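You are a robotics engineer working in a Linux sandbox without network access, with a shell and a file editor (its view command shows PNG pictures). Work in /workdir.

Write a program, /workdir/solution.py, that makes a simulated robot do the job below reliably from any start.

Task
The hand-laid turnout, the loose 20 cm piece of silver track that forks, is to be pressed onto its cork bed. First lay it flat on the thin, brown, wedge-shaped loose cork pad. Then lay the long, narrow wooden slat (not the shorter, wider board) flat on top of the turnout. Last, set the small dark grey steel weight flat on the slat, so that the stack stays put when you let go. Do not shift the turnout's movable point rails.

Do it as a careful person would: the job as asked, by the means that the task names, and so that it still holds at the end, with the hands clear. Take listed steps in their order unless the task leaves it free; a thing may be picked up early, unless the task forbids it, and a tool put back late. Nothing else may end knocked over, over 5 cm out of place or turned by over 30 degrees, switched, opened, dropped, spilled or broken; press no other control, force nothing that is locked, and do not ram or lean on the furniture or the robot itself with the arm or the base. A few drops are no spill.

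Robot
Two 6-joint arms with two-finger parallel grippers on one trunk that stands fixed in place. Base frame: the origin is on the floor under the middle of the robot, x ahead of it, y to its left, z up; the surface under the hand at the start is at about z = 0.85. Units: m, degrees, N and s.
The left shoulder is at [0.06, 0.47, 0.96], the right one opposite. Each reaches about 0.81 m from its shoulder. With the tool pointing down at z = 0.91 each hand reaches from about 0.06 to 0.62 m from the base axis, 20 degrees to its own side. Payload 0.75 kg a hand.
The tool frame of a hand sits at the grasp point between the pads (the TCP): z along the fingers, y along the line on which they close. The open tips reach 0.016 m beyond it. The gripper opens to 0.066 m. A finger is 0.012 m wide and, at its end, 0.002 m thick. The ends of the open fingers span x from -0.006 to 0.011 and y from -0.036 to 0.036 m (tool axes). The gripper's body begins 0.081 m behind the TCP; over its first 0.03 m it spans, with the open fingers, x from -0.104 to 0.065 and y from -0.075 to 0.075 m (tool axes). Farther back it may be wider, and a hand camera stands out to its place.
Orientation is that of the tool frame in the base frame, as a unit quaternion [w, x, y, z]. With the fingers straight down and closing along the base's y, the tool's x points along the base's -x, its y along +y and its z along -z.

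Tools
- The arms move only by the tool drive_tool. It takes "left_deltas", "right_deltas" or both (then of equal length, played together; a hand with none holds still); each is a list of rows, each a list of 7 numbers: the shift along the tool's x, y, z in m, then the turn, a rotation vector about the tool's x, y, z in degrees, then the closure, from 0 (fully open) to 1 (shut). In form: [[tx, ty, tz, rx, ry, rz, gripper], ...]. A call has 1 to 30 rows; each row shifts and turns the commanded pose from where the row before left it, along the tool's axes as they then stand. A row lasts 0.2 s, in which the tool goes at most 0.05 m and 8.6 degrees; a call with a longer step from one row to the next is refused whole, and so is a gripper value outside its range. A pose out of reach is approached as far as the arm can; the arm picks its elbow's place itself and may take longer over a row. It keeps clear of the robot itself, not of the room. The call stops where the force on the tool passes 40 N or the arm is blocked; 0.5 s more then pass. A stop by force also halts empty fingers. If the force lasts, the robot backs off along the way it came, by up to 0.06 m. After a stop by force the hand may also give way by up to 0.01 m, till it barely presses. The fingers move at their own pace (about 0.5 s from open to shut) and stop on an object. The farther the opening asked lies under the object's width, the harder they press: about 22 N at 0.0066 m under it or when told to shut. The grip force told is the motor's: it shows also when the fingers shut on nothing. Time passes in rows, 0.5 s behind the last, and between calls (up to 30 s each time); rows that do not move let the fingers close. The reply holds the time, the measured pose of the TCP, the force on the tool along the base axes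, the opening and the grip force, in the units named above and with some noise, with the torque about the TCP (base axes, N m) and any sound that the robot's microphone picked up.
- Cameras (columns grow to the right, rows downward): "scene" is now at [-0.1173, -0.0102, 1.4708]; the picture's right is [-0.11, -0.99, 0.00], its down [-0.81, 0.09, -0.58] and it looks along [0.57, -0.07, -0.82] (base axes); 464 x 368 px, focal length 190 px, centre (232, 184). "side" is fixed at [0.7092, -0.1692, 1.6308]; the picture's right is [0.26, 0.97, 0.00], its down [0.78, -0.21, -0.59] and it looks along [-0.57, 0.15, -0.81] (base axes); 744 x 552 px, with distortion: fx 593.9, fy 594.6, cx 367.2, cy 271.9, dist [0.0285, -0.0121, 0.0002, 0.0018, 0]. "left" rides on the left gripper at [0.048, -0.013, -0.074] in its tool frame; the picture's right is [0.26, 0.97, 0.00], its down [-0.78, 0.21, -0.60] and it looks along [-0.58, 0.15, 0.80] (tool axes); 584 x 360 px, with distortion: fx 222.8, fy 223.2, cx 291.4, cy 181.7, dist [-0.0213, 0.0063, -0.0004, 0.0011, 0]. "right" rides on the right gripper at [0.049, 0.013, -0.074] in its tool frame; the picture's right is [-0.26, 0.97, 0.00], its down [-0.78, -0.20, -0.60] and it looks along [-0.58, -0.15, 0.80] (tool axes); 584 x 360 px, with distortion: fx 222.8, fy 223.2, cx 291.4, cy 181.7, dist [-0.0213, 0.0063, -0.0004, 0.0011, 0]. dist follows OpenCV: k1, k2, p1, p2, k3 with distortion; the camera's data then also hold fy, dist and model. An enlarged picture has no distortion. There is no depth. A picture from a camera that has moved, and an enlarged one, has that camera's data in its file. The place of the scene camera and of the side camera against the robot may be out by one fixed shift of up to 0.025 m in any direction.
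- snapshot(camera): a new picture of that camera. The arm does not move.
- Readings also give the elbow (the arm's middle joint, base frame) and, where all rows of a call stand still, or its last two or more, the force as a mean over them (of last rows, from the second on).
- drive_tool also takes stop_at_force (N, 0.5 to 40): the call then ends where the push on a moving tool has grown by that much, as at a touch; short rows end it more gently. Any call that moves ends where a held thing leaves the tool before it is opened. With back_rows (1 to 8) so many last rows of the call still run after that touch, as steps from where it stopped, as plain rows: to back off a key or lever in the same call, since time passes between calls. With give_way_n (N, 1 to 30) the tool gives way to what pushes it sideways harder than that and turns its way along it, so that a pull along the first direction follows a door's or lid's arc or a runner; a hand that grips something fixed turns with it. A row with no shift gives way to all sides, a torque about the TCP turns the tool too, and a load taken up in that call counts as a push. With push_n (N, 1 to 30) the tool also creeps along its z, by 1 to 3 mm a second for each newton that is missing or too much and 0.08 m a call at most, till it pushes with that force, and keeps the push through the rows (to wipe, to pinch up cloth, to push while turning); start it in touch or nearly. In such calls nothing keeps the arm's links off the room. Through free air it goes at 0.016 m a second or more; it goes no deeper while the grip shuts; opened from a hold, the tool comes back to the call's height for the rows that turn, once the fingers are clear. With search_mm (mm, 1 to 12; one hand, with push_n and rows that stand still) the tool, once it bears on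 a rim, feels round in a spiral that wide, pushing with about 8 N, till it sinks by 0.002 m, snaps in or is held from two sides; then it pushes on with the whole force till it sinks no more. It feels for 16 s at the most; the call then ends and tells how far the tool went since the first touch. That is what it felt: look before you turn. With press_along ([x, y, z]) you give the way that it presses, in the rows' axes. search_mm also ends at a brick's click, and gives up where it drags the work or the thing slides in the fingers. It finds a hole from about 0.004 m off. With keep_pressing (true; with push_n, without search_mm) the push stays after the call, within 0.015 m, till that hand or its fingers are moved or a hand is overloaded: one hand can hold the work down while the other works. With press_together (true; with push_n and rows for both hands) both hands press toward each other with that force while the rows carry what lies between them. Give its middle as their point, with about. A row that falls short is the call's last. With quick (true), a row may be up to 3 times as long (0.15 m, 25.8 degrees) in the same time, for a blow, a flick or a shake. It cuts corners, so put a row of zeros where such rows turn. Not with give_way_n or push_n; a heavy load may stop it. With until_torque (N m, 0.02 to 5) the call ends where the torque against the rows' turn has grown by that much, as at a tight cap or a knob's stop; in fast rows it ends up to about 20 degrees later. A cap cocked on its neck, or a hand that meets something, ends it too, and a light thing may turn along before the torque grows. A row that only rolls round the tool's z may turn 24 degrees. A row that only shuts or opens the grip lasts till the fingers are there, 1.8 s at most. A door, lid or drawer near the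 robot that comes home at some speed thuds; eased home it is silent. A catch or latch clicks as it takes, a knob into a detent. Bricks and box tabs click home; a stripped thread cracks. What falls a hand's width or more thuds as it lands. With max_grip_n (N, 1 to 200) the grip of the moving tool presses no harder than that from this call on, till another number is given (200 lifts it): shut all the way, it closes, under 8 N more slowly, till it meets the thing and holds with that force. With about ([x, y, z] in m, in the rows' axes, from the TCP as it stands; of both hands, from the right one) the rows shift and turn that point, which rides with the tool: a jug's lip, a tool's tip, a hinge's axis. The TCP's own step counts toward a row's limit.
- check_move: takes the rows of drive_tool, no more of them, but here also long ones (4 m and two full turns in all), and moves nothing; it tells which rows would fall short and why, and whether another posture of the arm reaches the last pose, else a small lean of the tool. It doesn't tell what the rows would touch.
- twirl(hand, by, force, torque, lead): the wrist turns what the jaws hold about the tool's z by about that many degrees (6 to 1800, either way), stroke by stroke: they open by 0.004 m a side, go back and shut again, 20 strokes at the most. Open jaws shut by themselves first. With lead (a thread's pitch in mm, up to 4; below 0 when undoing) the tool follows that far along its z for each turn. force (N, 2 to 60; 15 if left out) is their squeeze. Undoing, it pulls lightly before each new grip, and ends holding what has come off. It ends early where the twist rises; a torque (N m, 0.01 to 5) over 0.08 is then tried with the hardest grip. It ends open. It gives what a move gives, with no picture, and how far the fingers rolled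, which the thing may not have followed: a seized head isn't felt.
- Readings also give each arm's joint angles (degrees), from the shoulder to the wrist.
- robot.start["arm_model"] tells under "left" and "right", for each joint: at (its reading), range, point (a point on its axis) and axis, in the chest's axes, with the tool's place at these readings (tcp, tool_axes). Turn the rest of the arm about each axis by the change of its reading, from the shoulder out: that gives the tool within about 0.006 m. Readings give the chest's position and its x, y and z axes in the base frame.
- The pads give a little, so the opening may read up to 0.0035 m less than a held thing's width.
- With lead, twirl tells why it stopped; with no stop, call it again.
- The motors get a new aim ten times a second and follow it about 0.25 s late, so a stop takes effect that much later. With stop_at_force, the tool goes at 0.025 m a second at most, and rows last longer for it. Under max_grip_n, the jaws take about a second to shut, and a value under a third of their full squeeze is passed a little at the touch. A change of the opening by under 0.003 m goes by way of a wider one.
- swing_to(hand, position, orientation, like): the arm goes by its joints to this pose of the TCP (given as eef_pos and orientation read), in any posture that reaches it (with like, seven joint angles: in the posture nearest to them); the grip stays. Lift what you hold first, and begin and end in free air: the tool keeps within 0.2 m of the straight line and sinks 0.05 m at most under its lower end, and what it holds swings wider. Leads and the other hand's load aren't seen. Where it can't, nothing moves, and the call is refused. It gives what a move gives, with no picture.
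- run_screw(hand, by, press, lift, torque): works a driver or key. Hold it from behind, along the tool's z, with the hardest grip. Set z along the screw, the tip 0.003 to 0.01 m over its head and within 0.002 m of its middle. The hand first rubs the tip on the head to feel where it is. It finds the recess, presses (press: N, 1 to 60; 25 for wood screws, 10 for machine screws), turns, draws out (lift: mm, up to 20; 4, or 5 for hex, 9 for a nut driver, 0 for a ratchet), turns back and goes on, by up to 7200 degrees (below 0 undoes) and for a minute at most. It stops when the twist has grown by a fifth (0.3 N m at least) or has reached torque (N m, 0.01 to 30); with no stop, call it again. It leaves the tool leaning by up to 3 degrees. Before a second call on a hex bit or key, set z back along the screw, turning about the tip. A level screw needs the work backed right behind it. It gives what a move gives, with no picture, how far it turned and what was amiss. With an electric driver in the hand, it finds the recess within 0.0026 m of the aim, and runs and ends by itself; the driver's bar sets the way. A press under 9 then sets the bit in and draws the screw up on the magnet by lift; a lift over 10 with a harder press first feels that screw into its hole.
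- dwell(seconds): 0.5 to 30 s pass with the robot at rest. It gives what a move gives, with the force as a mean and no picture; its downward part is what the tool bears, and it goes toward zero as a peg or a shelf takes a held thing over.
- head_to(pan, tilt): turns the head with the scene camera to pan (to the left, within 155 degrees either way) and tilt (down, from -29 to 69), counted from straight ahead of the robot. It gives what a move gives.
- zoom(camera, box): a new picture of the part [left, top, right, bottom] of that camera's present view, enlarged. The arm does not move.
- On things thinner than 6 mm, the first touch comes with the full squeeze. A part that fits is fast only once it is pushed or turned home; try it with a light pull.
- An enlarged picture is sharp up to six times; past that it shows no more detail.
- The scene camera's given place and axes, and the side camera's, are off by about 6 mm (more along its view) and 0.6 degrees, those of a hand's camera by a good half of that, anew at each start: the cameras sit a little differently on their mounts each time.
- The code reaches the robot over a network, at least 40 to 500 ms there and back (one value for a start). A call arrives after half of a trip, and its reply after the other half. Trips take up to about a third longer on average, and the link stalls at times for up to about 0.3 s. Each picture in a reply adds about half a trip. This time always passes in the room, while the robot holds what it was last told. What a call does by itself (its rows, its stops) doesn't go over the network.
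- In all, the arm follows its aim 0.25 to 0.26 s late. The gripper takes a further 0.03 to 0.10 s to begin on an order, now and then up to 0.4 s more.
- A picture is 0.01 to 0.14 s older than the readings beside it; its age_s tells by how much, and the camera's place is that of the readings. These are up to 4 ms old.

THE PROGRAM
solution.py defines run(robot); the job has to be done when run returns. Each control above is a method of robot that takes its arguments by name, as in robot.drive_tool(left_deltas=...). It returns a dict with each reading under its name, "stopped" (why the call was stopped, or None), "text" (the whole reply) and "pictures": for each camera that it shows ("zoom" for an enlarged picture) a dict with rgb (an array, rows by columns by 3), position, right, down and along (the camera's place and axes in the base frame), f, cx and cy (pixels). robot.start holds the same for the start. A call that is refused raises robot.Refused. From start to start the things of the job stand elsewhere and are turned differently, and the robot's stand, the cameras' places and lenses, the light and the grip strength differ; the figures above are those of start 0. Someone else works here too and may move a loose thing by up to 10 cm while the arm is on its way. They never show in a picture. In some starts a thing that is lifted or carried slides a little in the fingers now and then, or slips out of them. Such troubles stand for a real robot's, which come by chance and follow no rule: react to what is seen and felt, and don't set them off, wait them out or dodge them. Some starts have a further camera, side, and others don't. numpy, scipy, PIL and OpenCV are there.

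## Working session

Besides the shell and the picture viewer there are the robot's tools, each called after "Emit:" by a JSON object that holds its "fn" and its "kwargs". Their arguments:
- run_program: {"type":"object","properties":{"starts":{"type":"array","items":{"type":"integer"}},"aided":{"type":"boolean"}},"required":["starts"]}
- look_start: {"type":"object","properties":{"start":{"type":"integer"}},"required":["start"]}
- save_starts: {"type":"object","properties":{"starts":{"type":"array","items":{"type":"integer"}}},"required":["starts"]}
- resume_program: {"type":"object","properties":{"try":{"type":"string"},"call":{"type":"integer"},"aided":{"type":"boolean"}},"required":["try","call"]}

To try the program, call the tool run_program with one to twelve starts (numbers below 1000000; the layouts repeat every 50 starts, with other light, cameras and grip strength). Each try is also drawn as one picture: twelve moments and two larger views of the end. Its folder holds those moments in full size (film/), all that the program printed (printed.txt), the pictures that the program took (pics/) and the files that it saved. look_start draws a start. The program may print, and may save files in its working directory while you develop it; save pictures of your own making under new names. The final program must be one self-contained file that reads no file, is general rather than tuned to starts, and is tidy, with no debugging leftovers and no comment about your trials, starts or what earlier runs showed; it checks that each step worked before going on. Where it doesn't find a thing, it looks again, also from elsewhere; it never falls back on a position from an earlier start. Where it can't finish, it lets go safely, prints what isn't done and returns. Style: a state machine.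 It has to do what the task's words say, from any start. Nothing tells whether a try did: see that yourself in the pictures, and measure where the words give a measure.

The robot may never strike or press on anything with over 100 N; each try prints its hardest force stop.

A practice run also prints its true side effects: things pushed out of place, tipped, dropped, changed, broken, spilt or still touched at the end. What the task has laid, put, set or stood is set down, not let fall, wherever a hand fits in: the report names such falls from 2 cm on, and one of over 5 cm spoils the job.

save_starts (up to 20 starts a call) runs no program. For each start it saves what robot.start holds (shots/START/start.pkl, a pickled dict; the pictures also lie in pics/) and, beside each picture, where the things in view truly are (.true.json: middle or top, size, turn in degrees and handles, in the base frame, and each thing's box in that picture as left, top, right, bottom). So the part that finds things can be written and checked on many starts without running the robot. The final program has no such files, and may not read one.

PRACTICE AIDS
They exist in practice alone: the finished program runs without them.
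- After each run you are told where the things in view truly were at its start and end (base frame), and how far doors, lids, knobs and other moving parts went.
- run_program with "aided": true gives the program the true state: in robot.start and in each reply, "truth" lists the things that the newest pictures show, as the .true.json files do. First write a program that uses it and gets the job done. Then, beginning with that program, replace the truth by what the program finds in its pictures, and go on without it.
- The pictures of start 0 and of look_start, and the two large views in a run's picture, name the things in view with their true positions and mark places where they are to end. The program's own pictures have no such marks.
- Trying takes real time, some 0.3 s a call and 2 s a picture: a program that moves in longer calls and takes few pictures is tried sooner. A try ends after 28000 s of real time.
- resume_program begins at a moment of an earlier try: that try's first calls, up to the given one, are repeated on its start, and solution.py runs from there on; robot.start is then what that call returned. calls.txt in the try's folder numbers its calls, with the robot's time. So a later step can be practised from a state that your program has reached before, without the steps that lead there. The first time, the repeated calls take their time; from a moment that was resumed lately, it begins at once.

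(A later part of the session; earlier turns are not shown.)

View /workdir/v/a.png

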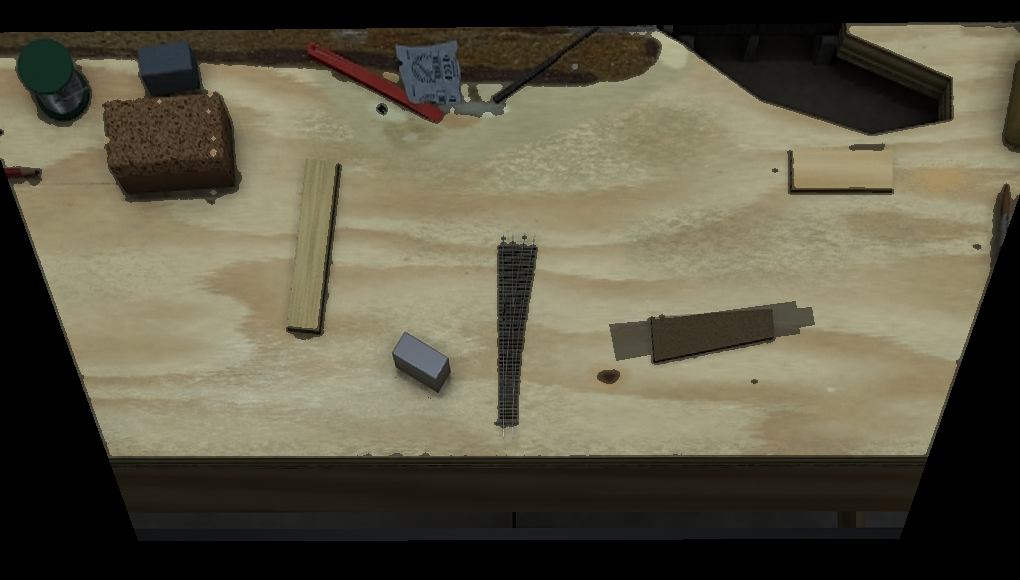

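```bash
cd /workdir && ls && wc -l src/* && cat src/a_base.py src/a_shapes.py
```

```text
__pycache__
base0.py
build.sh
kin0.py
lab.py
pics
runs
shots
solution.py
src
start0
survey.py
t1.py
t10.py
t11.py
t12.py
t13.py
t14.py
t2.py
t3.py
t4.py
t5.py
t6.py
t7.py
t8.py
t9.py
tr.py
v
vis0.py
  282 src/a_base.py
  132 src/a_shapes.py
  246 src/b_arm.py
  343 src/c_job.py
   21 src/dev.py
   41 src/x_collect.py
 1065 total
import copy

import cv2
import numpy as np
from scipy.optimize import least_squares
from scipy.spatial.transform import Rotation

BENCH_Z = 0.85
TIP = 0.016                            # fingertips beyond the TCP
HAND_LENGTH = 0.2                      # from the wrist to the TCP
FULL_OPENING = 0.066


# ---------------------------------------------------------------- poses (4 x 4 matrices)

def pose(position=(0, 0, 0), rotation=np.eye(3)):
    matrix = np.eye(4)
    matrix[:3, :3], matrix[:3, 3] = rotation, position
    return matrix


def turn(vector):
    """Rotation matrix of a rotation vector in degrees."""
    return cv2.Rodrigues(np.radians(np.array(vector, float)))[0]


def turn_vector(rotation):
    return Rotation.from_matrix(rotation).as_rotvec(degrees=True)


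def level_pose(x, y, z, yaw):
    return pose((x, y, z), turn((0, 0, yaw)))


def yaw_of(matrix):
    return np.degrees(np.arctan2(matrix[1, 0], matrix[0, 0]))


def wrap(angle, period=360):
    return (angle + period / 2) % period - period / 2


def raised(matrix, height):
    return pose((0, 0, height)) @ matrix


def carry(matrix, points):
    return np.asarray(points, float) @ matrix[:3, :3].T + matrix[:3, 3]


def inverse(matrix):
    return np.linalg.inv(matrix)


def gap(a, b):
    """Shift (m) and turn (degrees) that lead from pose a to pose b."""
    return b[:3, 3] - a[:3, 3], turn_vector(b[:3, :3] @ a[:3, :3].T)


def between(a, b, share):
    shift, spin = gap(a, b)
    return pose(a[:3, 3] + share * shift, turn(share * spin) @ a[:3, :3])


FINGERS_DOWN = pose(rotation=np.diag([-1.0, 1.0, -1.0]))


# ---------------------------------------------------------------- pictures

def blur(image, sigma):
    return cv2.GaussianBlur(image, (0, 0), sigma)


def masked_blur(image, mask, sigma):
    mask = mask.astype(np.float32)
    return blur(image * mask, sigma) / (blur(mask, sigma) + 1e-4)


def disc(radius):
    return cv2.getStructuringElement(cv2.MORPH_ELLIPSE, (2 * radius + 1, 2 * radius + 1))


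def shrink(mask, radius):
    return cv2.erode(mask.astype(np.uint8), disc(radius)) > 0


def grow(mask, radius):
    return cv2.dilate(mask.astype(np.uint8), disc(radius)) > 0


def plane_points(frame, xs, ys):
    """A grid in the xy plane of a frame: rows run along x, columns along y."""
    x, y = np.meshgrid(xs, ys, indexing="ij")
    return carry(frame, np.stack([x, y, np.zeros_like(x)], -1))


class View:
    """A picture, as logarithms of its colours, with the camera that took it."""

    def __init__(self, picture):
        self.log = np.log(np.asarray(picture["rgb"], np.float32) + 4)
        axes = np.array([picture["right"], picture["down"], picture["along"]], float).T
        self.pose = pose(picture["position"], Rotation.from_matrix(axes).as_matrix())
        self.focal = np.array([picture["f"], picture.get("fy", picture["f"])], float)
        self.centre = np.array([picture["cx"], picture["cy"]], float) - 0.5
        self.distortion = np.array(picture.get("dist", np.zeros(5)), float)
        self.clear = np.ones(self.log.shape[:2], bool)

    @property
    def eye(self):
        return self.pose[:3, 3]

    def project(self, points):
        local = carry(inverse(self.pose), points)
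        depth = np.maximum(local[..., 2], 1e-3)
        x, y = local[..., 0] / depth, local[..., 1] / depth
        k1, k2, p1, p2, k3 = self.distortion
        r = np.minimum(x * x + y * y, 4)
        gain = 1 + r * (k1 + r * (k2 + r * k3))
        bent = [x * gain + 2 * p1 * x * y + p2 * (r + 2 * x * x),
                y * gain + 2 * p2 * x * y + p1 * (r + 2 * y * y)]
        return np.stack(bent, -1) * self.focal + self.centre

    def covered_by(self, points):
        """The pixels that a convex body with these corners hides."""
        hull = cv2.convexHull(np.round(self.project(points)).astype(np.int32))
        return cv2.fillConvexPoly(np.zeros(self.clear.shape, np.uint8), hull, 1) > 0

    def without(self, points):
        """The same view with a convex body left out."""
        view = copy.copy(self)
        view.clear = self.clear & ~self.covered_by(points)
        return view

    def hide_fingers(self):
        """Leaves out the large dark parts that reach in from the picture's lower edge."""
        light = blur(self.log.mean(2), 1)
        dark = grow(shrink(light < np.percentile(light, 90) - 1.05, 3), 3)
        labels = cv2.connectedComponents(dark.astype(np.uint8))[1]
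        self.clear = ~grow(dark & np.isin(labels, labels[-1]), 2)

    def sample(self, points, image, mask):
        """The image at a grid of points in space, and which of them lie inside the mask."""
        pixels = self.project(points).astype(np.float32)
        values = cv2.remap(image, pixels, None, cv2.INTER_LINEAR, borderMode=cv2.BORDER_REPLICATE)
        return values, cv2.remap(mask.astype(np.float32), pixels, None, cv2.INTER_LINEAR) > 0.99


def bare_wood(log, valid):
    """Pixels that have the colour of the bench top and lie on no sharp edge."""
    log = blur(log, 0.8)
    light, warmth = log.mean(2), log[..., 0] - log[..., 2]
    top = np.percentile(light[valid], 85)
    usual = np.median(warmth[valid & (light > top - 0.3)])
    slope = np.hypot(cv2.Sobel(light, -1, 1, 0), cv2.Sobel(light, -1, 0, 1)) / 8
    wood = valid & (light > top - 0.7) & (warmth > usual - 0.22) & (warmth < usual + 0.3)
    return shrink(wood & (slope < 0.05), 2)


def grain(grey, mask, sigma):
    """The wood's fine pattern, freed from lighting and contrast."""
    detail = (masked_blur(grey, mask, sigma) - masked_blur(grey, mask, 3 * sigma)) * mask
    return detail / (np.sqrt(masked_blur(detail * detail, mask, 6 * sigma)) + 0.003)


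def pose_jacobian(rays, slope_x, slope_y):
    """How a picture laid onto the bench changes as its camera shifts and turns."""
    shift = np.stack([slope_x, slope_y, -(slope_x * rays[:, 0] + slope_y * rays[:, 1]) / rays[:, 2]], 1)
    return np.hstack([shift, np.cross(rays, shift)])


class BenchMap(View):
    """The scene camera's views joined into one that looks straight down, a pixel to a millimetre.

    The grain of the bench top in it tells where a hand's camera truly is.
    """

    XS = np.arange(0.12, 0.70, 0.001)
    YS = np.arange(-0.50, 0.52, 0.001)

    def __init__(self, views):
        eye = views[0].eye
        self.points = plane_points(pose((0, 0, BENCH_Z)), self.XS, self.YS)
        total, weights = 0, 0
        for view in views:
            colours, seen = view.sample(self.points, view.log, view.clear)
            weight = cv2.distanceTransform(seen.astype(np.uint8), cv2.DIST_L2, 3) ** 2
            total, weights = total + colours * weight[..., None], weights + weight
        super().__init__({"rgb": np.exp(total / (weights[..., None] + 1e-6)) - 4, "position": eye,
                          "right": (0, 1, 0), "down": (1, 0, 0), "along": (0, 0, -1),
                          "f": 1000 * (eye[2] - BENCH_Z), "cx": 1000 * (eye[1] - self.YS[0]) + 0.5,
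                          "cy": 1000 * (eye[0] - self.XS[0]) + 0.5})
        self.clear = weights > 0
        self.wood = bare_wood(self.log, self.clear)
        self.grey = self.log.mean(2)
        self.colour = np.median(self.log[self.wood], 0)
        bright = shrink(blur(self.grey, 1.5) > self.colour.mean() - 0.3, 5)
        _, labels, stats, _ = cv2.connectedComponentsWithStats(bright.astype(np.uint8))
        largest = cv2.findNonZero((labels == 1 + stats[1:, cv2.CC_STAT_AREA].argmax()).astype(np.uint8))
        self.clear &= grow(cv2.fillConvexPoly(np.zeros(labels.shape, np.uint8), cv2.convexHull(largest), 1), 5)
        self.wood &= self.clear

    def _window(self, view, cell):
        """Points, grey values and wood mask of the map under a camera, in cells of `cell` mm."""
        height = view.eye[2] - BENCH_Z
        middle = view.eye - 0.6 * height * view.pose[:3, 2] / view.pose[2, 2]
        reach = min(0.3, 1.7 * height)
        spans = []
        for axis, centre in zip((self.XS, self.YS), middle):
            first, last = np.searchsorted(axis, (centre - reach, centre + reach))
            spans.append(slice(first, last - (last - first) % cell))
        parts = [layer[tuple(spans)].astype(np.float32) for layer in (self.points, self.grey, self.wood)]
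        points, grey, wood = [cv2.resize(part, None, fx=1 / cell, fy=1 / cell, interpolation=cv2.INTER_AREA)
                              for part in parts]
        return points, grey, wood > 0.99

    @staticmethod
    def _lay(view, grey, wood, points):
        """A hand's picture laid onto the bench, without the parts that are too far off to be sharp."""
        values, valid = view.sample(points, grey, wood)
        rays = points - view.eye
        footprint = np.linalg.norm(rays, axis=2) * (rays @ view.pose[:3, 2]) / -rays[..., 2] / view.focal[0]
        return values, valid & (footprint < 0.004)

    def _search(self, view, grey, wood):
        """Moves the view to where its grain fits best, within 6 cm and 6 degrees."""
        cell, margin = 3, 20
        points, map_grey, map_wood = self._window(view, cell)
        pattern = np.pad(grain(map_grey, map_wood, 1.5), margin)
        start, best = view.pose, (-1, view.pose)
        for yaw in (-6, -3, 0, 3, 6):
            view.pose = pose(start[:3, 3], turn((0, 0, yaw)) @ start[:3, :3])
            values, valid = self._lay(view, blur(grey, 1), wood, points)
            patch = grain(values, valid, 1.5)
            energy = cv2.matchTemplate(pattern ** 2, valid.astype(np.float32), cv2.TM_CCORR)
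            score = cv2.matchTemplate(pattern, patch, cv2.TM_CCORR) / np.sqrt((energy + 10) * ((patch ** 2).sum() + 10))
            row, column = np.unravel_index(score.argmax(), score.shape)
            if score.max() > best[0]:
                best = score.max(), pose(np.array([row - margin, column - margin, 0]) * cell / 1000) @ view.pose
        view.pose = best[1]

    def register(self, view, search=False):
        """Corrects the view's pose by the grain.

        Returns the normal equations of the last step, or None if the grain does not match. Their
        unknowns are the camera's shift and turn and the tilt of the camera that made the map.
        """
        grey, wood = view.log.mean(2), bare_wood(view.log, view.clear)
        if search:
            self._search(view, grey, wood)
        for cell, sigma in ((3, 1.3), (2, 1.0), (1, 1.1)):
            points, map_grey, map_wood = self._window(view, cell)
            smooth = blur(grey, max(0.3, 0.27e-3 * cell * view.focal[0] / (view.eye[2] - BENCH_Z)))
            for _ in range(8):
                values, valid = self._lay(view, smooth, wood, points)
                valid &= map_wood
                used = shrink(valid, 1)
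                if used.sum() * cell ** 2 < 2000:
                    return None
                seen, known = grain(values, valid, sigma), grain(map_grey, valid, sigma)
                slopes = [cv2.Sobel(seen + known, -1, dx, 1 - dx)[used] / (0.016 * cell) for dx in (0, 1)]
                jacobian = np.hstack([pose_jacobian(points[used] - view.eye, *slopes),
                                      -pose_jacobian(points[used] - self.eye, *slopes)[:, 3:5]])
                weighted = jacobian / (0.1 + masked_blur((seen - known) ** 2, valid, 4)[used, None])
                matrix, vector = weighted.T @ jacobian, weighted.T @ (seen - known)[used]
                step = 1.5 * np.linalg.solve(matrix[:6, :6], vector[:6])
                if np.abs(step[:3]).max() > 0.02:
                    return None
                view.pose = pose(view.eye + step[:3], turn(np.degrees(step[3:])) @ view.pose[:3, :3])
                if np.abs(step[:3]).max() < 5e-5 * cell and np.abs(step[3:]).max() < 3e-4 * cell:
                    break
        return (matrix, vector) if np.corrcoef(seen[used], known[used])[0, 1] > 0.45 else None


def camera_tilt(equations):
    """The turn of the map's camera that makes the map agree best with several registered views."""
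    matrix, vector = np.eye(2) / np.radians(0.2) ** 2, np.zeros(2)
    for full, right in equations:
        coupling = full[6:, :6] @ np.linalg.inv(full[:6, :6])
        matrix += full[6:, 6:] - coupling @ full[:6, 6:]
        vector += right[6:] - coupling @ right[:6]
    return np.append(np.degrees(np.linalg.solve(matrix, vector)), 0)


# ---------------------------------------------------------------- the things of the job

# Mixes of red, green and blue that are higher on a thing than on the bench around it.
WOODEN = (0.4, 0.4, -1.1)              # yellower and a little darker
TRACK = (-0.5, -0.5, 0.55)             # darker and bluer
STEEL = (-0.5, -0.5, 1.0)              # bluer


def edge_field(view, mix, frame, xs, ys, sigma):
    """Which way a mix of the colours falls off in a plane, as arrows of length 0 to 1, and where that is seen."""
    cell = xs[1] - xs[0]
    shade = view.log @ np.float32(mix)
    pixels = cell * view.focal[0] / np.linalg.norm(view.eye - frame[:3, 3])
    values, seen = view.sample(plane_points(frame, xs, ys), blur(shade, max(0.3, 0.4 * pixels)), view.clear)
    values = masked_blur(values, seen, sigma / cell)
    steps = np.stack([cv2.Sobel(values, -1, 0, 1), cv2.Sobel(values, -1, 1, 0)], -1) * -0.31 * sigma / cell
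    seen = shrink(seen, int(sigma / cell) + 1)
    steps *= seen[..., None]
    strongest = cv2.dilate(np.linalg.norm(steps, axis=2), disc(int(1.5 * sigma / cell)))
    return (steps / np.hypot(strongest, 0.07)[..., None]).astype(np.float32), seen


class Shape:
    """A flat thing with one straight side, given by its widths (to the left) at stations along it, in mm.

    Its frame lies in the middle of its underside, with x toward the wider end.
    """

    def __init__(self, name, stations, widths, height, mix, light, grips=(0,), overhang=0):
        self.name, self.height, self.mix, self.light = name, height / 1000, mix, light
        self.grips = np.array(grips) / 1000
        self.length = (stations[-1] - stations[0] + 2 * overhang) / 1000
        self.period = 180 if widths[0] == widths[-1] else 360
        middle = np.interp(0, stations, widths)
        self.width = abs(middle) / 1000
        bisector = np.degrees((widths[-1] - widths[0]) / 2 / (stations[-1] - stations[0]))
        corners = [(stations[0], 0, 0), (stations[-1], 0, 0)] + [(x, y, 0) for x, y in zip(stations, widths)][::-1]
        self.corners = carry(inverse(level_pose(0, middle / 2, 0, bisector)), corners) / 1000
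        self.rim, self.normals = [], []
        for first, second in zip(self.corners, np.roll(self.corners, -1, 0)):
            length = np.linalg.norm(second - first)
            count = int(length / 0.003)
            self.rim += [first + (second - first) * (k + 1) / (count + 1) for k in range(count)]
            self.normals += [np.cross(second - first, (0, 0, np.sign(middle))) / length] * count
        self.rim, self.normals = np.array(self.rim), np.array(self.normals)

    def _outline(self, view, place):
        """The rim as the camera sees it in the plane of the top; only wood shows its side faces."""
        eye = carry(inverse(place), view.eye)
        facing = ((eye - self.rim) * self.normals).sum(1) > 0
        share = facing * (self.mix is WOODEN) * self.height / eye[2]
        return self.rim + (eye - self.rim) * share[:, None] * (1, 1, 0) + 0.0004 * self.normals * (self.mix is WOODEN)

    def fit(self, view, place, reach=0.006, scale=1):
        """The best place near the given one, how well the rim shows there, and how much of it is in view."""
        cell, sigma = 0.0005, 0.0012
        xs, ys = [np.arange(-half, half, cell) for half in np.abs(self.corners).max(0)[:2] + 2 * reach + 0.012]
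        field, seen = edge_field(view, self.mix, place @ pose((0, 0, self.height)), xs, ys, sigma)
        field = np.dstack([field, seen.astype(np.float32)])
        rim = scale * self._outline(view, place) @ (1, 1j, 0)
        outward = self.normals @ (1, 1j, 0)
        steps = np.stack(np.meshgrid(*[np.linspace(-1, 1, 11)] * 3), -1).reshape(-1, 3) * (1, 1, 2 / self.length)
        best = np.zeros(3)
        for span in (reach, reach / 4, reach / 16):
            tries = best + span * steps
            spin = np.exp(1j * tries[:, 2:])
            spots = (rim * spin + tries[:, :1] + 1j * tries[:, 1:2] - xs[0] - 1j * ys[0]) / cell
            found = cv2.remap(field, spots.imag.astype(np.float32), spots.real.astype(np.float32), cv2.INTER_LINEAR)
            support = ((found[..., 0] + 1j * found[..., 1]) * np.conj(outward * spin)).real.mean(1)
            index = (support - 0.01 * np.square(tries * (1, 1, self.length / 2) / reach).sum(1)).argmax()
            best = tries[index]
        share = found[index, :, 2].mean()
        return place @ level_pose(*best[:2], 0, np.degrees(best[2])), support[index] / max(share, 0.2), share

    def candidates(self, bench, count=5):
        """The likeliest places on the bench, whichever way the thing is turned."""
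        cell = 0.0025
        xs, ys = np.arange(0.14, 0.68, cell), np.arange(-0.46, 0.48, cell)
        frame = pose((0, 0, BENCH_Z + (0 if self.mix is WOODEN else self.height)))
        field, _ = edge_field(bench, self.mix, frame, xs, ys, cell)
        if self.mix is WOODEN:
            light, _ = bench.sample(plane_points(frame, xs, ys), blur(bench.grey, 1.5), bench.clear)
            field[grow(shrink(light < bench.colour.mean() - 0.6, 2), 4)] = 0
        margin = int(self.length / 2 / cell) + 4
        across, along = np.pad(field, ((margin, margin), (margin, margin), (0, 0))).transpose(2, 0, 1).copy()
        best, yaws = np.zeros((2, len(xs), len(ys)), np.float32)
        for yaw in np.arange(0, self.period, 0.7 / self.length):
            spin, score = turn((0, 0, yaw))[:2].T, np.zeros_like(best)
            for point, normal in zip(self.rim[::2] @ spin / cell, self.normals[::2] @ spin):
                row, column = np.round(point).astype(int) + margin
                window = np.s_[row:row + len(xs), column:column + len(ys)]
                score += cv2.addWeighted(across[window], normal[0], along[window], normal[1], 0)
            yaws[score > best], best = yaw, np.maximum(best, score)
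        places = []
        for _ in range(count):
            row, column = np.unravel_index(best.argmax(), best.shape)
            places += [level_pose(xs[row], ys[column], BENCH_Z, yaws[row, column] + flip)
                       for flip in range(0, self.period, 180)]
            cv2.circle(best, (int(column), int(row)), int(0.03 / cell), 0, -1)
        return places

    def tint(self, view, place):
        """The middle's colour (logarithms)."""
        xs, ys = np.linspace(-0.4, 0.4, 16) * self.length, np.linspace(-0.3, 0.3, 5) * self.width
        colours, _ = view.sample(plane_points(place @ pose((0, 0, self.height)), xs, ys), view.log, view.clear)
        return np.median(colours, (0, 1))

    def footprint(self, place, margin=0.0):
        """The corners of the convex area that the thing covers, with a margin around it."""
        half = np.abs(self.corners[:, 0]).max()
        corners = self.corners * (self.length / 2 / half, 1, 0)
        return carry(place, corners + margin * np.sign(corners))

    def body(self, place, margin):
        footprint = self.footprint(place, margin)
        return np.vstack([footprint, footprint + place[:3, 2] * self.height])


PAD = Shape("cork pad", (-60, 60), (28, 44), 3, WOODEN, light=(-0.6, -0.23))
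TURNOUT = Shape("turnout", (-89, -60, -30, 0, 40, 88), (-17.5, -18, -19.5, -23.2, -29.3, -36.5), 3, TRACK,
                light=(-1.0, -0.15), grips=(10, 25), overhang=13)
SLAT = Shape("slat", (-84, 84), (32, 32), 4, WOODEN, light=(-0.25, -0.05), grips=(0, -15, 15, -30, 30))
WEIGHT = Shape("weight", (-25, 25), (25, 25), 20, STEEL, light=(-1.0, 0.1))
STACK = (PAD, TURNOUT, SLAT, WEIGHT)


def overlap(first, second):
    """Whether two footprints overlap."""
    hulls = [cv2.convexHull(np.float32(1000 * corners[:, :2])) for corners in (first, second)]
    return cv2.intersectConvexConvex(*hulls)[0] > 1
```

```bash
cd /workdir && cat src/b_arm.py src/dev.py
```

```text
# ---------------------------------------------------------------- arms

class Trouble(Exception):
    """A step did not work out; the job goes on from a fresh look at the bench."""


class Chain:
    """The kinematics of one arm, in its six moving joints (degrees)."""

    JOINTS = [0, 1, 3, 4, 5, 6]

    def __init__(self, model, chest):
        self.rest = np.array(model["at"])[self.JOINTS]
        self.limits = np.array(model["range"])[self.JOINTS]
        self.points = carry(chest, model["point"])[self.JOINTS]
        axes = np.array(model["axis"])[self.JOINTS] @ chest[:3, :3].T
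        self.axes = axes / np.linalg.norm(axes, axis=1)[:, None]
        self.tool = chest @ pose(model["tcp"], Rotation.from_matrix(np.array(model["tool_axes"]).T).as_matrix())

    def _links(self, joints):
        links = [np.eye(4)]
        for axis, point, angle in zip(self.axes, self.points, joints - self.rest):
            rotation = turn(axis * angle)
            links.append(links[-1] @ pose(point - rotation @ point, rotation))
        return links

    def forward(self, joints):
        return self._links(joints)[-1] @ self.tool

    def solve(self, target, joints):
        """The joints nearest to the given ones that reach the target, or come as near as they can."""
        joints = np.array(joints, float)
        for _ in range(30):
            links = self._links(joints)
            tool = links[-1] @ self.tool
            shift, spin = gap(tool, target)
            if np.abs(shift).max() < 1e-5 and np.abs(spin).max() < 2e-3:
                break
            axes = np.array([link[:3, :3] @ axis for link, axis in zip(links, self.axes)])
            levers = tool[:3, 3] - [carry(link, point) for link, point in zip(links, self.points)]
            jacobian = np.vstack([np.cross(axes, levers).T, axes.T])
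            error = np.append(np.degrees(shift), spin)
            step = np.linalg.solve(jacobian.T @ jacobian + 1e-6 * np.eye(6), jacobian.T @ error)
            joints += step * min(1, 25 / np.abs(step).max())
            joints[2] = max(joints[2], 19)
        return joints


class Arm:
    """One arm, steered by where its hand truly is on the bench map.

    Each picture of the hand's camera refines the model of the joints' offsets. Friction holds
    each joint back by a lag that depends on the way it turns; the commands lead by that lag.
    """

    MODEL_SPREAD = np.array([2.0] * 6 + [0.002] * 3 + [0.3] * 3 + [0.015, 0.015, 0.003] + [0.3, 0.3, 0.6])
    LAG = np.array([[-0.12, 0.15, -0.1, -0.1, -0.1, -0.15], [0.12, 2.55, 0.7, 0.1, 0.28, 0.15]])
    LAG_RANGE = np.array([[0.3, 0.45, 0.4, 0.3, 0.45, 0.35], [0.3, 0.8, 0.6, 0.3, 0.35, 0.35]])
    DEAD_BAND = np.array([0.05, 0.04, 0.06, 0.12, 0.08, 0.15])

    def __init__(self, robot, side):
        start = robot.start
        self.robot, self.side = robot, side
        self.chain = Chain(start["arm_model"][side],
                           pose(start["chest position"], np.array(start["chest axes"]).T))
        self.shoulder = self.chain.points[1]
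        self.lag = self.LAG
        self.closure = 0.0
        self.sightings = []
        self.model, self.nudge = np.zeros(18), np.eye(4)
        self._read(start)
        self.aim = self.joints.copy()
        self.mount = inverse(self.reading) @ View(start["pictures"][side]).pose

    def _read(self, reply):
        w, x, y, z = reply[self.side + "_orientation"]
        self.reading = pose(reply[self.side + "_eef_pos"], Rotation.from_quat([x, y, z, w]).as_matrix())
        self.joints = self.chain.solve(self.reading, np.array(reply[self.side + "_joint angles"])[Chain.JOINTS])
        self.opening = reply[self.side + "_gripper_width"]
        self.force = np.array(reply[self.side + "_ft_force"])

    # ---- where the hand is

    @staticmethod
    def _frames(model):
        """The map's pose against the robot and the camera's against its drawn place."""
        middle = np.array([0.35, 0, BENCH_Z])
        rotation = turn(model[15:18])
        return pose(middle + model[12:15] - rotation @ middle, rotation), pose(model[6:9], turn(model[9:12]))

    def _predict(self, model, joints):
        outer, inner = self._frames(model)
        return outer @ self.chain.forward(joints + model[:6]) @ inner

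    @property
    def hand(self):
        return self.nudge @ self._predict(self.model, self.joints)

    def joints_for(self, hand, near):
        outer, inner = self._frames(self.model)
        target = inverse(self.nudge @ outer) @ hand @ inverse(inner)
        return self.chain.solve(target, near + self.model[:6]) - self.model[:6]

    def learn(self, view, joints):
        """Takes in a registered picture of the hand's camera, made at these joints."""
        hand = view.pose @ inverse(self.mount)
        self.sightings = [sighting for sighting in self.sightings[-11:]
                          if np.abs(sighting[0] - joints).max() > 3] + [(joints, hand)]

        def misfit(scaled):
            gaps = [gap(self._predict(scaled * self.MODEL_SPREAD, at), seen) for at, seen in self.sightings]
            return np.concatenate([scaled] + [np.append(shift / 0.0005, spin / 0.12) for shift, spin in gaps])

        self.model = least_squares(misfit, self.model / self.MODEL_SPREAD, max_nfev=4).x * self.MODEL_SPREAD
        self.nudge = hand @ inverse(self._predict(self.model, joints))

    def look(self, bench, held=None):
        """A picture of the hand's camera with its true pose. `held` are the corners of a load, in the hand's frame."""
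        view = View(self.robot.snapshot(camera=self.side)["pictures"][self.side])
        view.hide_fingers()
        for search in (False, True):
            view.pose = self.hand @ self.mount
            backdrop = view if held is None else view.without(carry(self.hand, held))
            if bench.register(backdrop, search):
                note('   look', *[g * k for g, k in zip(gap(self.hand, backdrop.pose @ inverse(self.mount)), (1e3, 1))], search)
                self.learn(backdrop, self.joints)
                break
        else:
            note('   registration failed')
        view.pose = self.hand @ self.mount
        return view

    def bearing(self, places):
        """Direction and distance from the shoulder to places on the map, as complex numbers."""
        return places - self._shoulder() @ (1, 1j, 0)

    def _shoulder(self):
        return carry(self.nudge @ self._frames(self.model)[0], self.shoulder)

    def stretch(self, wrists, height):
        """How far from the shoulder the wrist is at these places (complex) and this height."""
        return np.hypot(np.abs(self.bearing(wrists)), height - self._shoulder()[2])

    def within_reach(self, hand, limit):
        """The hand's pose, drawn toward the shoulder as far as it takes to keep the stretch within the limit."""
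        wrist = carry(hand, (0, 0, -HAND_LENGTH))
        out = self.bearing(wrist @ (1, 1j, 0))
        back = out * min(0, np.sqrt(limit ** 2 - (wrist[2] - self._shoulder()[2]) ** 2) / abs(out) - 1)
        return pose((back.real, back.imag, 0)) @ hand

    # ---- moving

    def _drive(self, aims, **options):
        """Sends one row for each set of commanded joints."""
        rows, last = [], self.chain.forward(self.aim)
        for aim in aims:
            goal = self.chain.forward(aim)
            shift, spin = gap(last, goal)
            count = int(max(np.linalg.norm(shift) / 0.048, np.linalg.norm(spin) / 8.4)) + 1
            for step in [between(last, goal, (k + 1) / count) for k in range(count)]:
                delta = inverse(last) @ step
                rows.append([*map(float, delta[:3, 3]), *map(float, turn_vector(delta[:3, :3])), self.closure])
                last = step
        for first in range(0, len(rows), 30):
            reply = self.robot.drive_tool(**{self.side + "_deltas": rows[first:first + 30]}, **options)
            self._read(reply)
            if reply["stopped"]:
                self.aim = self.joints.copy()
                raise Trouble(f"{self.side} arm: {reply['stopped']}")
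        self.aim = aims[-1]

    def _load(self, hand):
        """Each joint's lag against its usual one: the shoulder's grows with the reach."""
        return np.array([1, np.linalg.norm((hand[:3, 3] - self.shoulder)[:2]) / 0.5, 1, 1, 1, 1])

    def follow(self, hands, free=True):
        """Leads the hand through the poses, a row each. In free air it also learns the lags."""
        joints, aim, way, aims = self.joints, self.aim, np.zeros(6), []
        for hand in hands:
            goal = self.joints_for(hand, joints)
            moving = np.abs(goal - joints) > self.DEAD_BAND
            way = np.where(moving, np.sign(goal - joints), 0.5 * way)
            aim = np.where(moving, goal - self._load(hand) * np.where(way > 0, *self.lag), aim)
            joints = np.where(moving, goal, joints)
            aims.append(aim)
        self._drive(aims + aims[-1:])
        if free and self.joints[2] > 35:
            lag = (self.joints - self.aim) / self._load(self.hand)
            self.lag = np.where([way > 0.3, way < -0.3], 0.7 * lag + 0.3 * self.lag, self.lag)
            self.lag = np.array([np.minimum(self.lag[0], lag), np.maximum(self.lag[1], lag)])
            self.lag = np.clip(self.lag, self.LAG - self.LAG_RANGE, self.LAG + self.LAG_RANGE)

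    def _twist(self, hand):
        """How far the hand is turned against the line of the arm; the wrist cannot pass half a turn."""
        return wrap(yaw_of(hand @ FINGERS_DOWN) - np.angle(self.bearing(hand[:3, 3] @ (1, 1j, 0)), deg=True))

    def move(self, *goals, step=0.025, free=True):
        """Straight moves from one goal to the next; the wrist turns the way that its joint allows."""
        hands = [self.hand]
        for goal in goals:
            start = hands[-1]
            twist = self._twist(goal) - self._twist(start)
            swing = twist + wrap(yaw_of(goal @ FINGERS_DOWN) - yaw_of(start @ FINGERS_DOWN) - twist)
            unturned = pose(goal[:3, 3], turn((0, 0, -swing)) @ goal[:3, :3])
            shift, lean = gap(start, unturned)
            count = int(max(np.linalg.norm(shift) / step, np.linalg.norm(lean) / 4, abs(swing) / 7)) + 1
            for share in np.arange(1, count + 1) / count:
                hand = between(start, unturned, share)
                hands.append(pose(hand[:3, 3], turn((0, 0, share * swing)) @ hand[:3, :3]))
        self.follow(hands[1:], free)

    def settle(self, goal, tolerance=0.001):
        """Corrects the hand until it stands over the goal."""
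        for _ in range(4):
            shift, spin = gap(self.hand, goal)
            note('   settle', shift * 1e3, spin)
            if np.linalg.norm(shift * (1, 1, 0.5)) < tolerance and np.abs(spin).max() < 0.6:
                return
            self.move(goal)
        if np.linalg.norm(gap(self.hand, goal)[0]) > 0.004:
            raise Trouble(f"the {self.side} hand does not get to its goal")

    def touch_down(self, goal, depth):
        """Lowers the hand in small steps until it no longer follows; it is expected to land at the goal."""
        for height in np.arange(0.002, -depth, -0.0015):
            before = self.hand[2, 3]
            self.move(raised(goal, height), step=0.003, free=False)
            note('   down %.1f' % (height * 1e3), gap(goal, self.hand)[0] * 1e3, gap(goal, self.hand)[1], self.force)
            if before - self.hand[2, 3] < 0.0005 and self.hand[2, 3] - goal[2, 3] - height > 0.0018:
                return
        raise Trouble(f"the {self.side} hand finds nothing to land on")

    def swing(self, target):
        """A joint move in free air to a pose given as the readings give it."""
        x, y, z, w = Rotation.from_matrix(target[:3, :3]).as_quat()
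        like = np.insert(self.chain.solve(target, self.chain.rest), 2, 0)
        self._read(self.robot.swing_to(hand=self.side, position=[float(v) for v in target[:3, 3]],
                                       orientation=[float(v) for v in (w, x, y, z)],
                                       like=[float(v) for v in like]))
        self.aim = self.chain.solve(target, self.joints)

    def set_opening(self, opening, **options):
        self.closure = float(np.clip(1 - opening / FULL_OPENING, 0, 1))
        self._drive([self.aim], **options)


import pickle, time, traceback
np.set_printoptions(suppress=True, linewidth=200, precision=2)
CLOCK = [0, 0]
def note(*a): open('trace.txt', 'a').write('%3d %5.1f ' % tuple(CLOCK) + ' '.join(map(str, a)) + '\n')
class Recorder:
    def __init__(s, robot):
        s._r = robot; s.start = robot.start; s.Refused = robot.Refused; s.log = [('start', {}, robot.start)]
    def __getattr__(s, name):
        def call(**k):
            o = getattr(s._r, name)(**k); s.log.append((name, k, o)); CLOCK[:] = len(s.log) - 1, o.get('t', CLOCK[1]); return o
        return call
def run(robot):
    robot = Recorder(robot)
    try:
        Job(robot).run()
    except Exception:
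        traceback.print_exc(); note(traceback.format_exc())
    finally:
        pickle.dump(robot.log, open('log.pkl', 'wb'))
```

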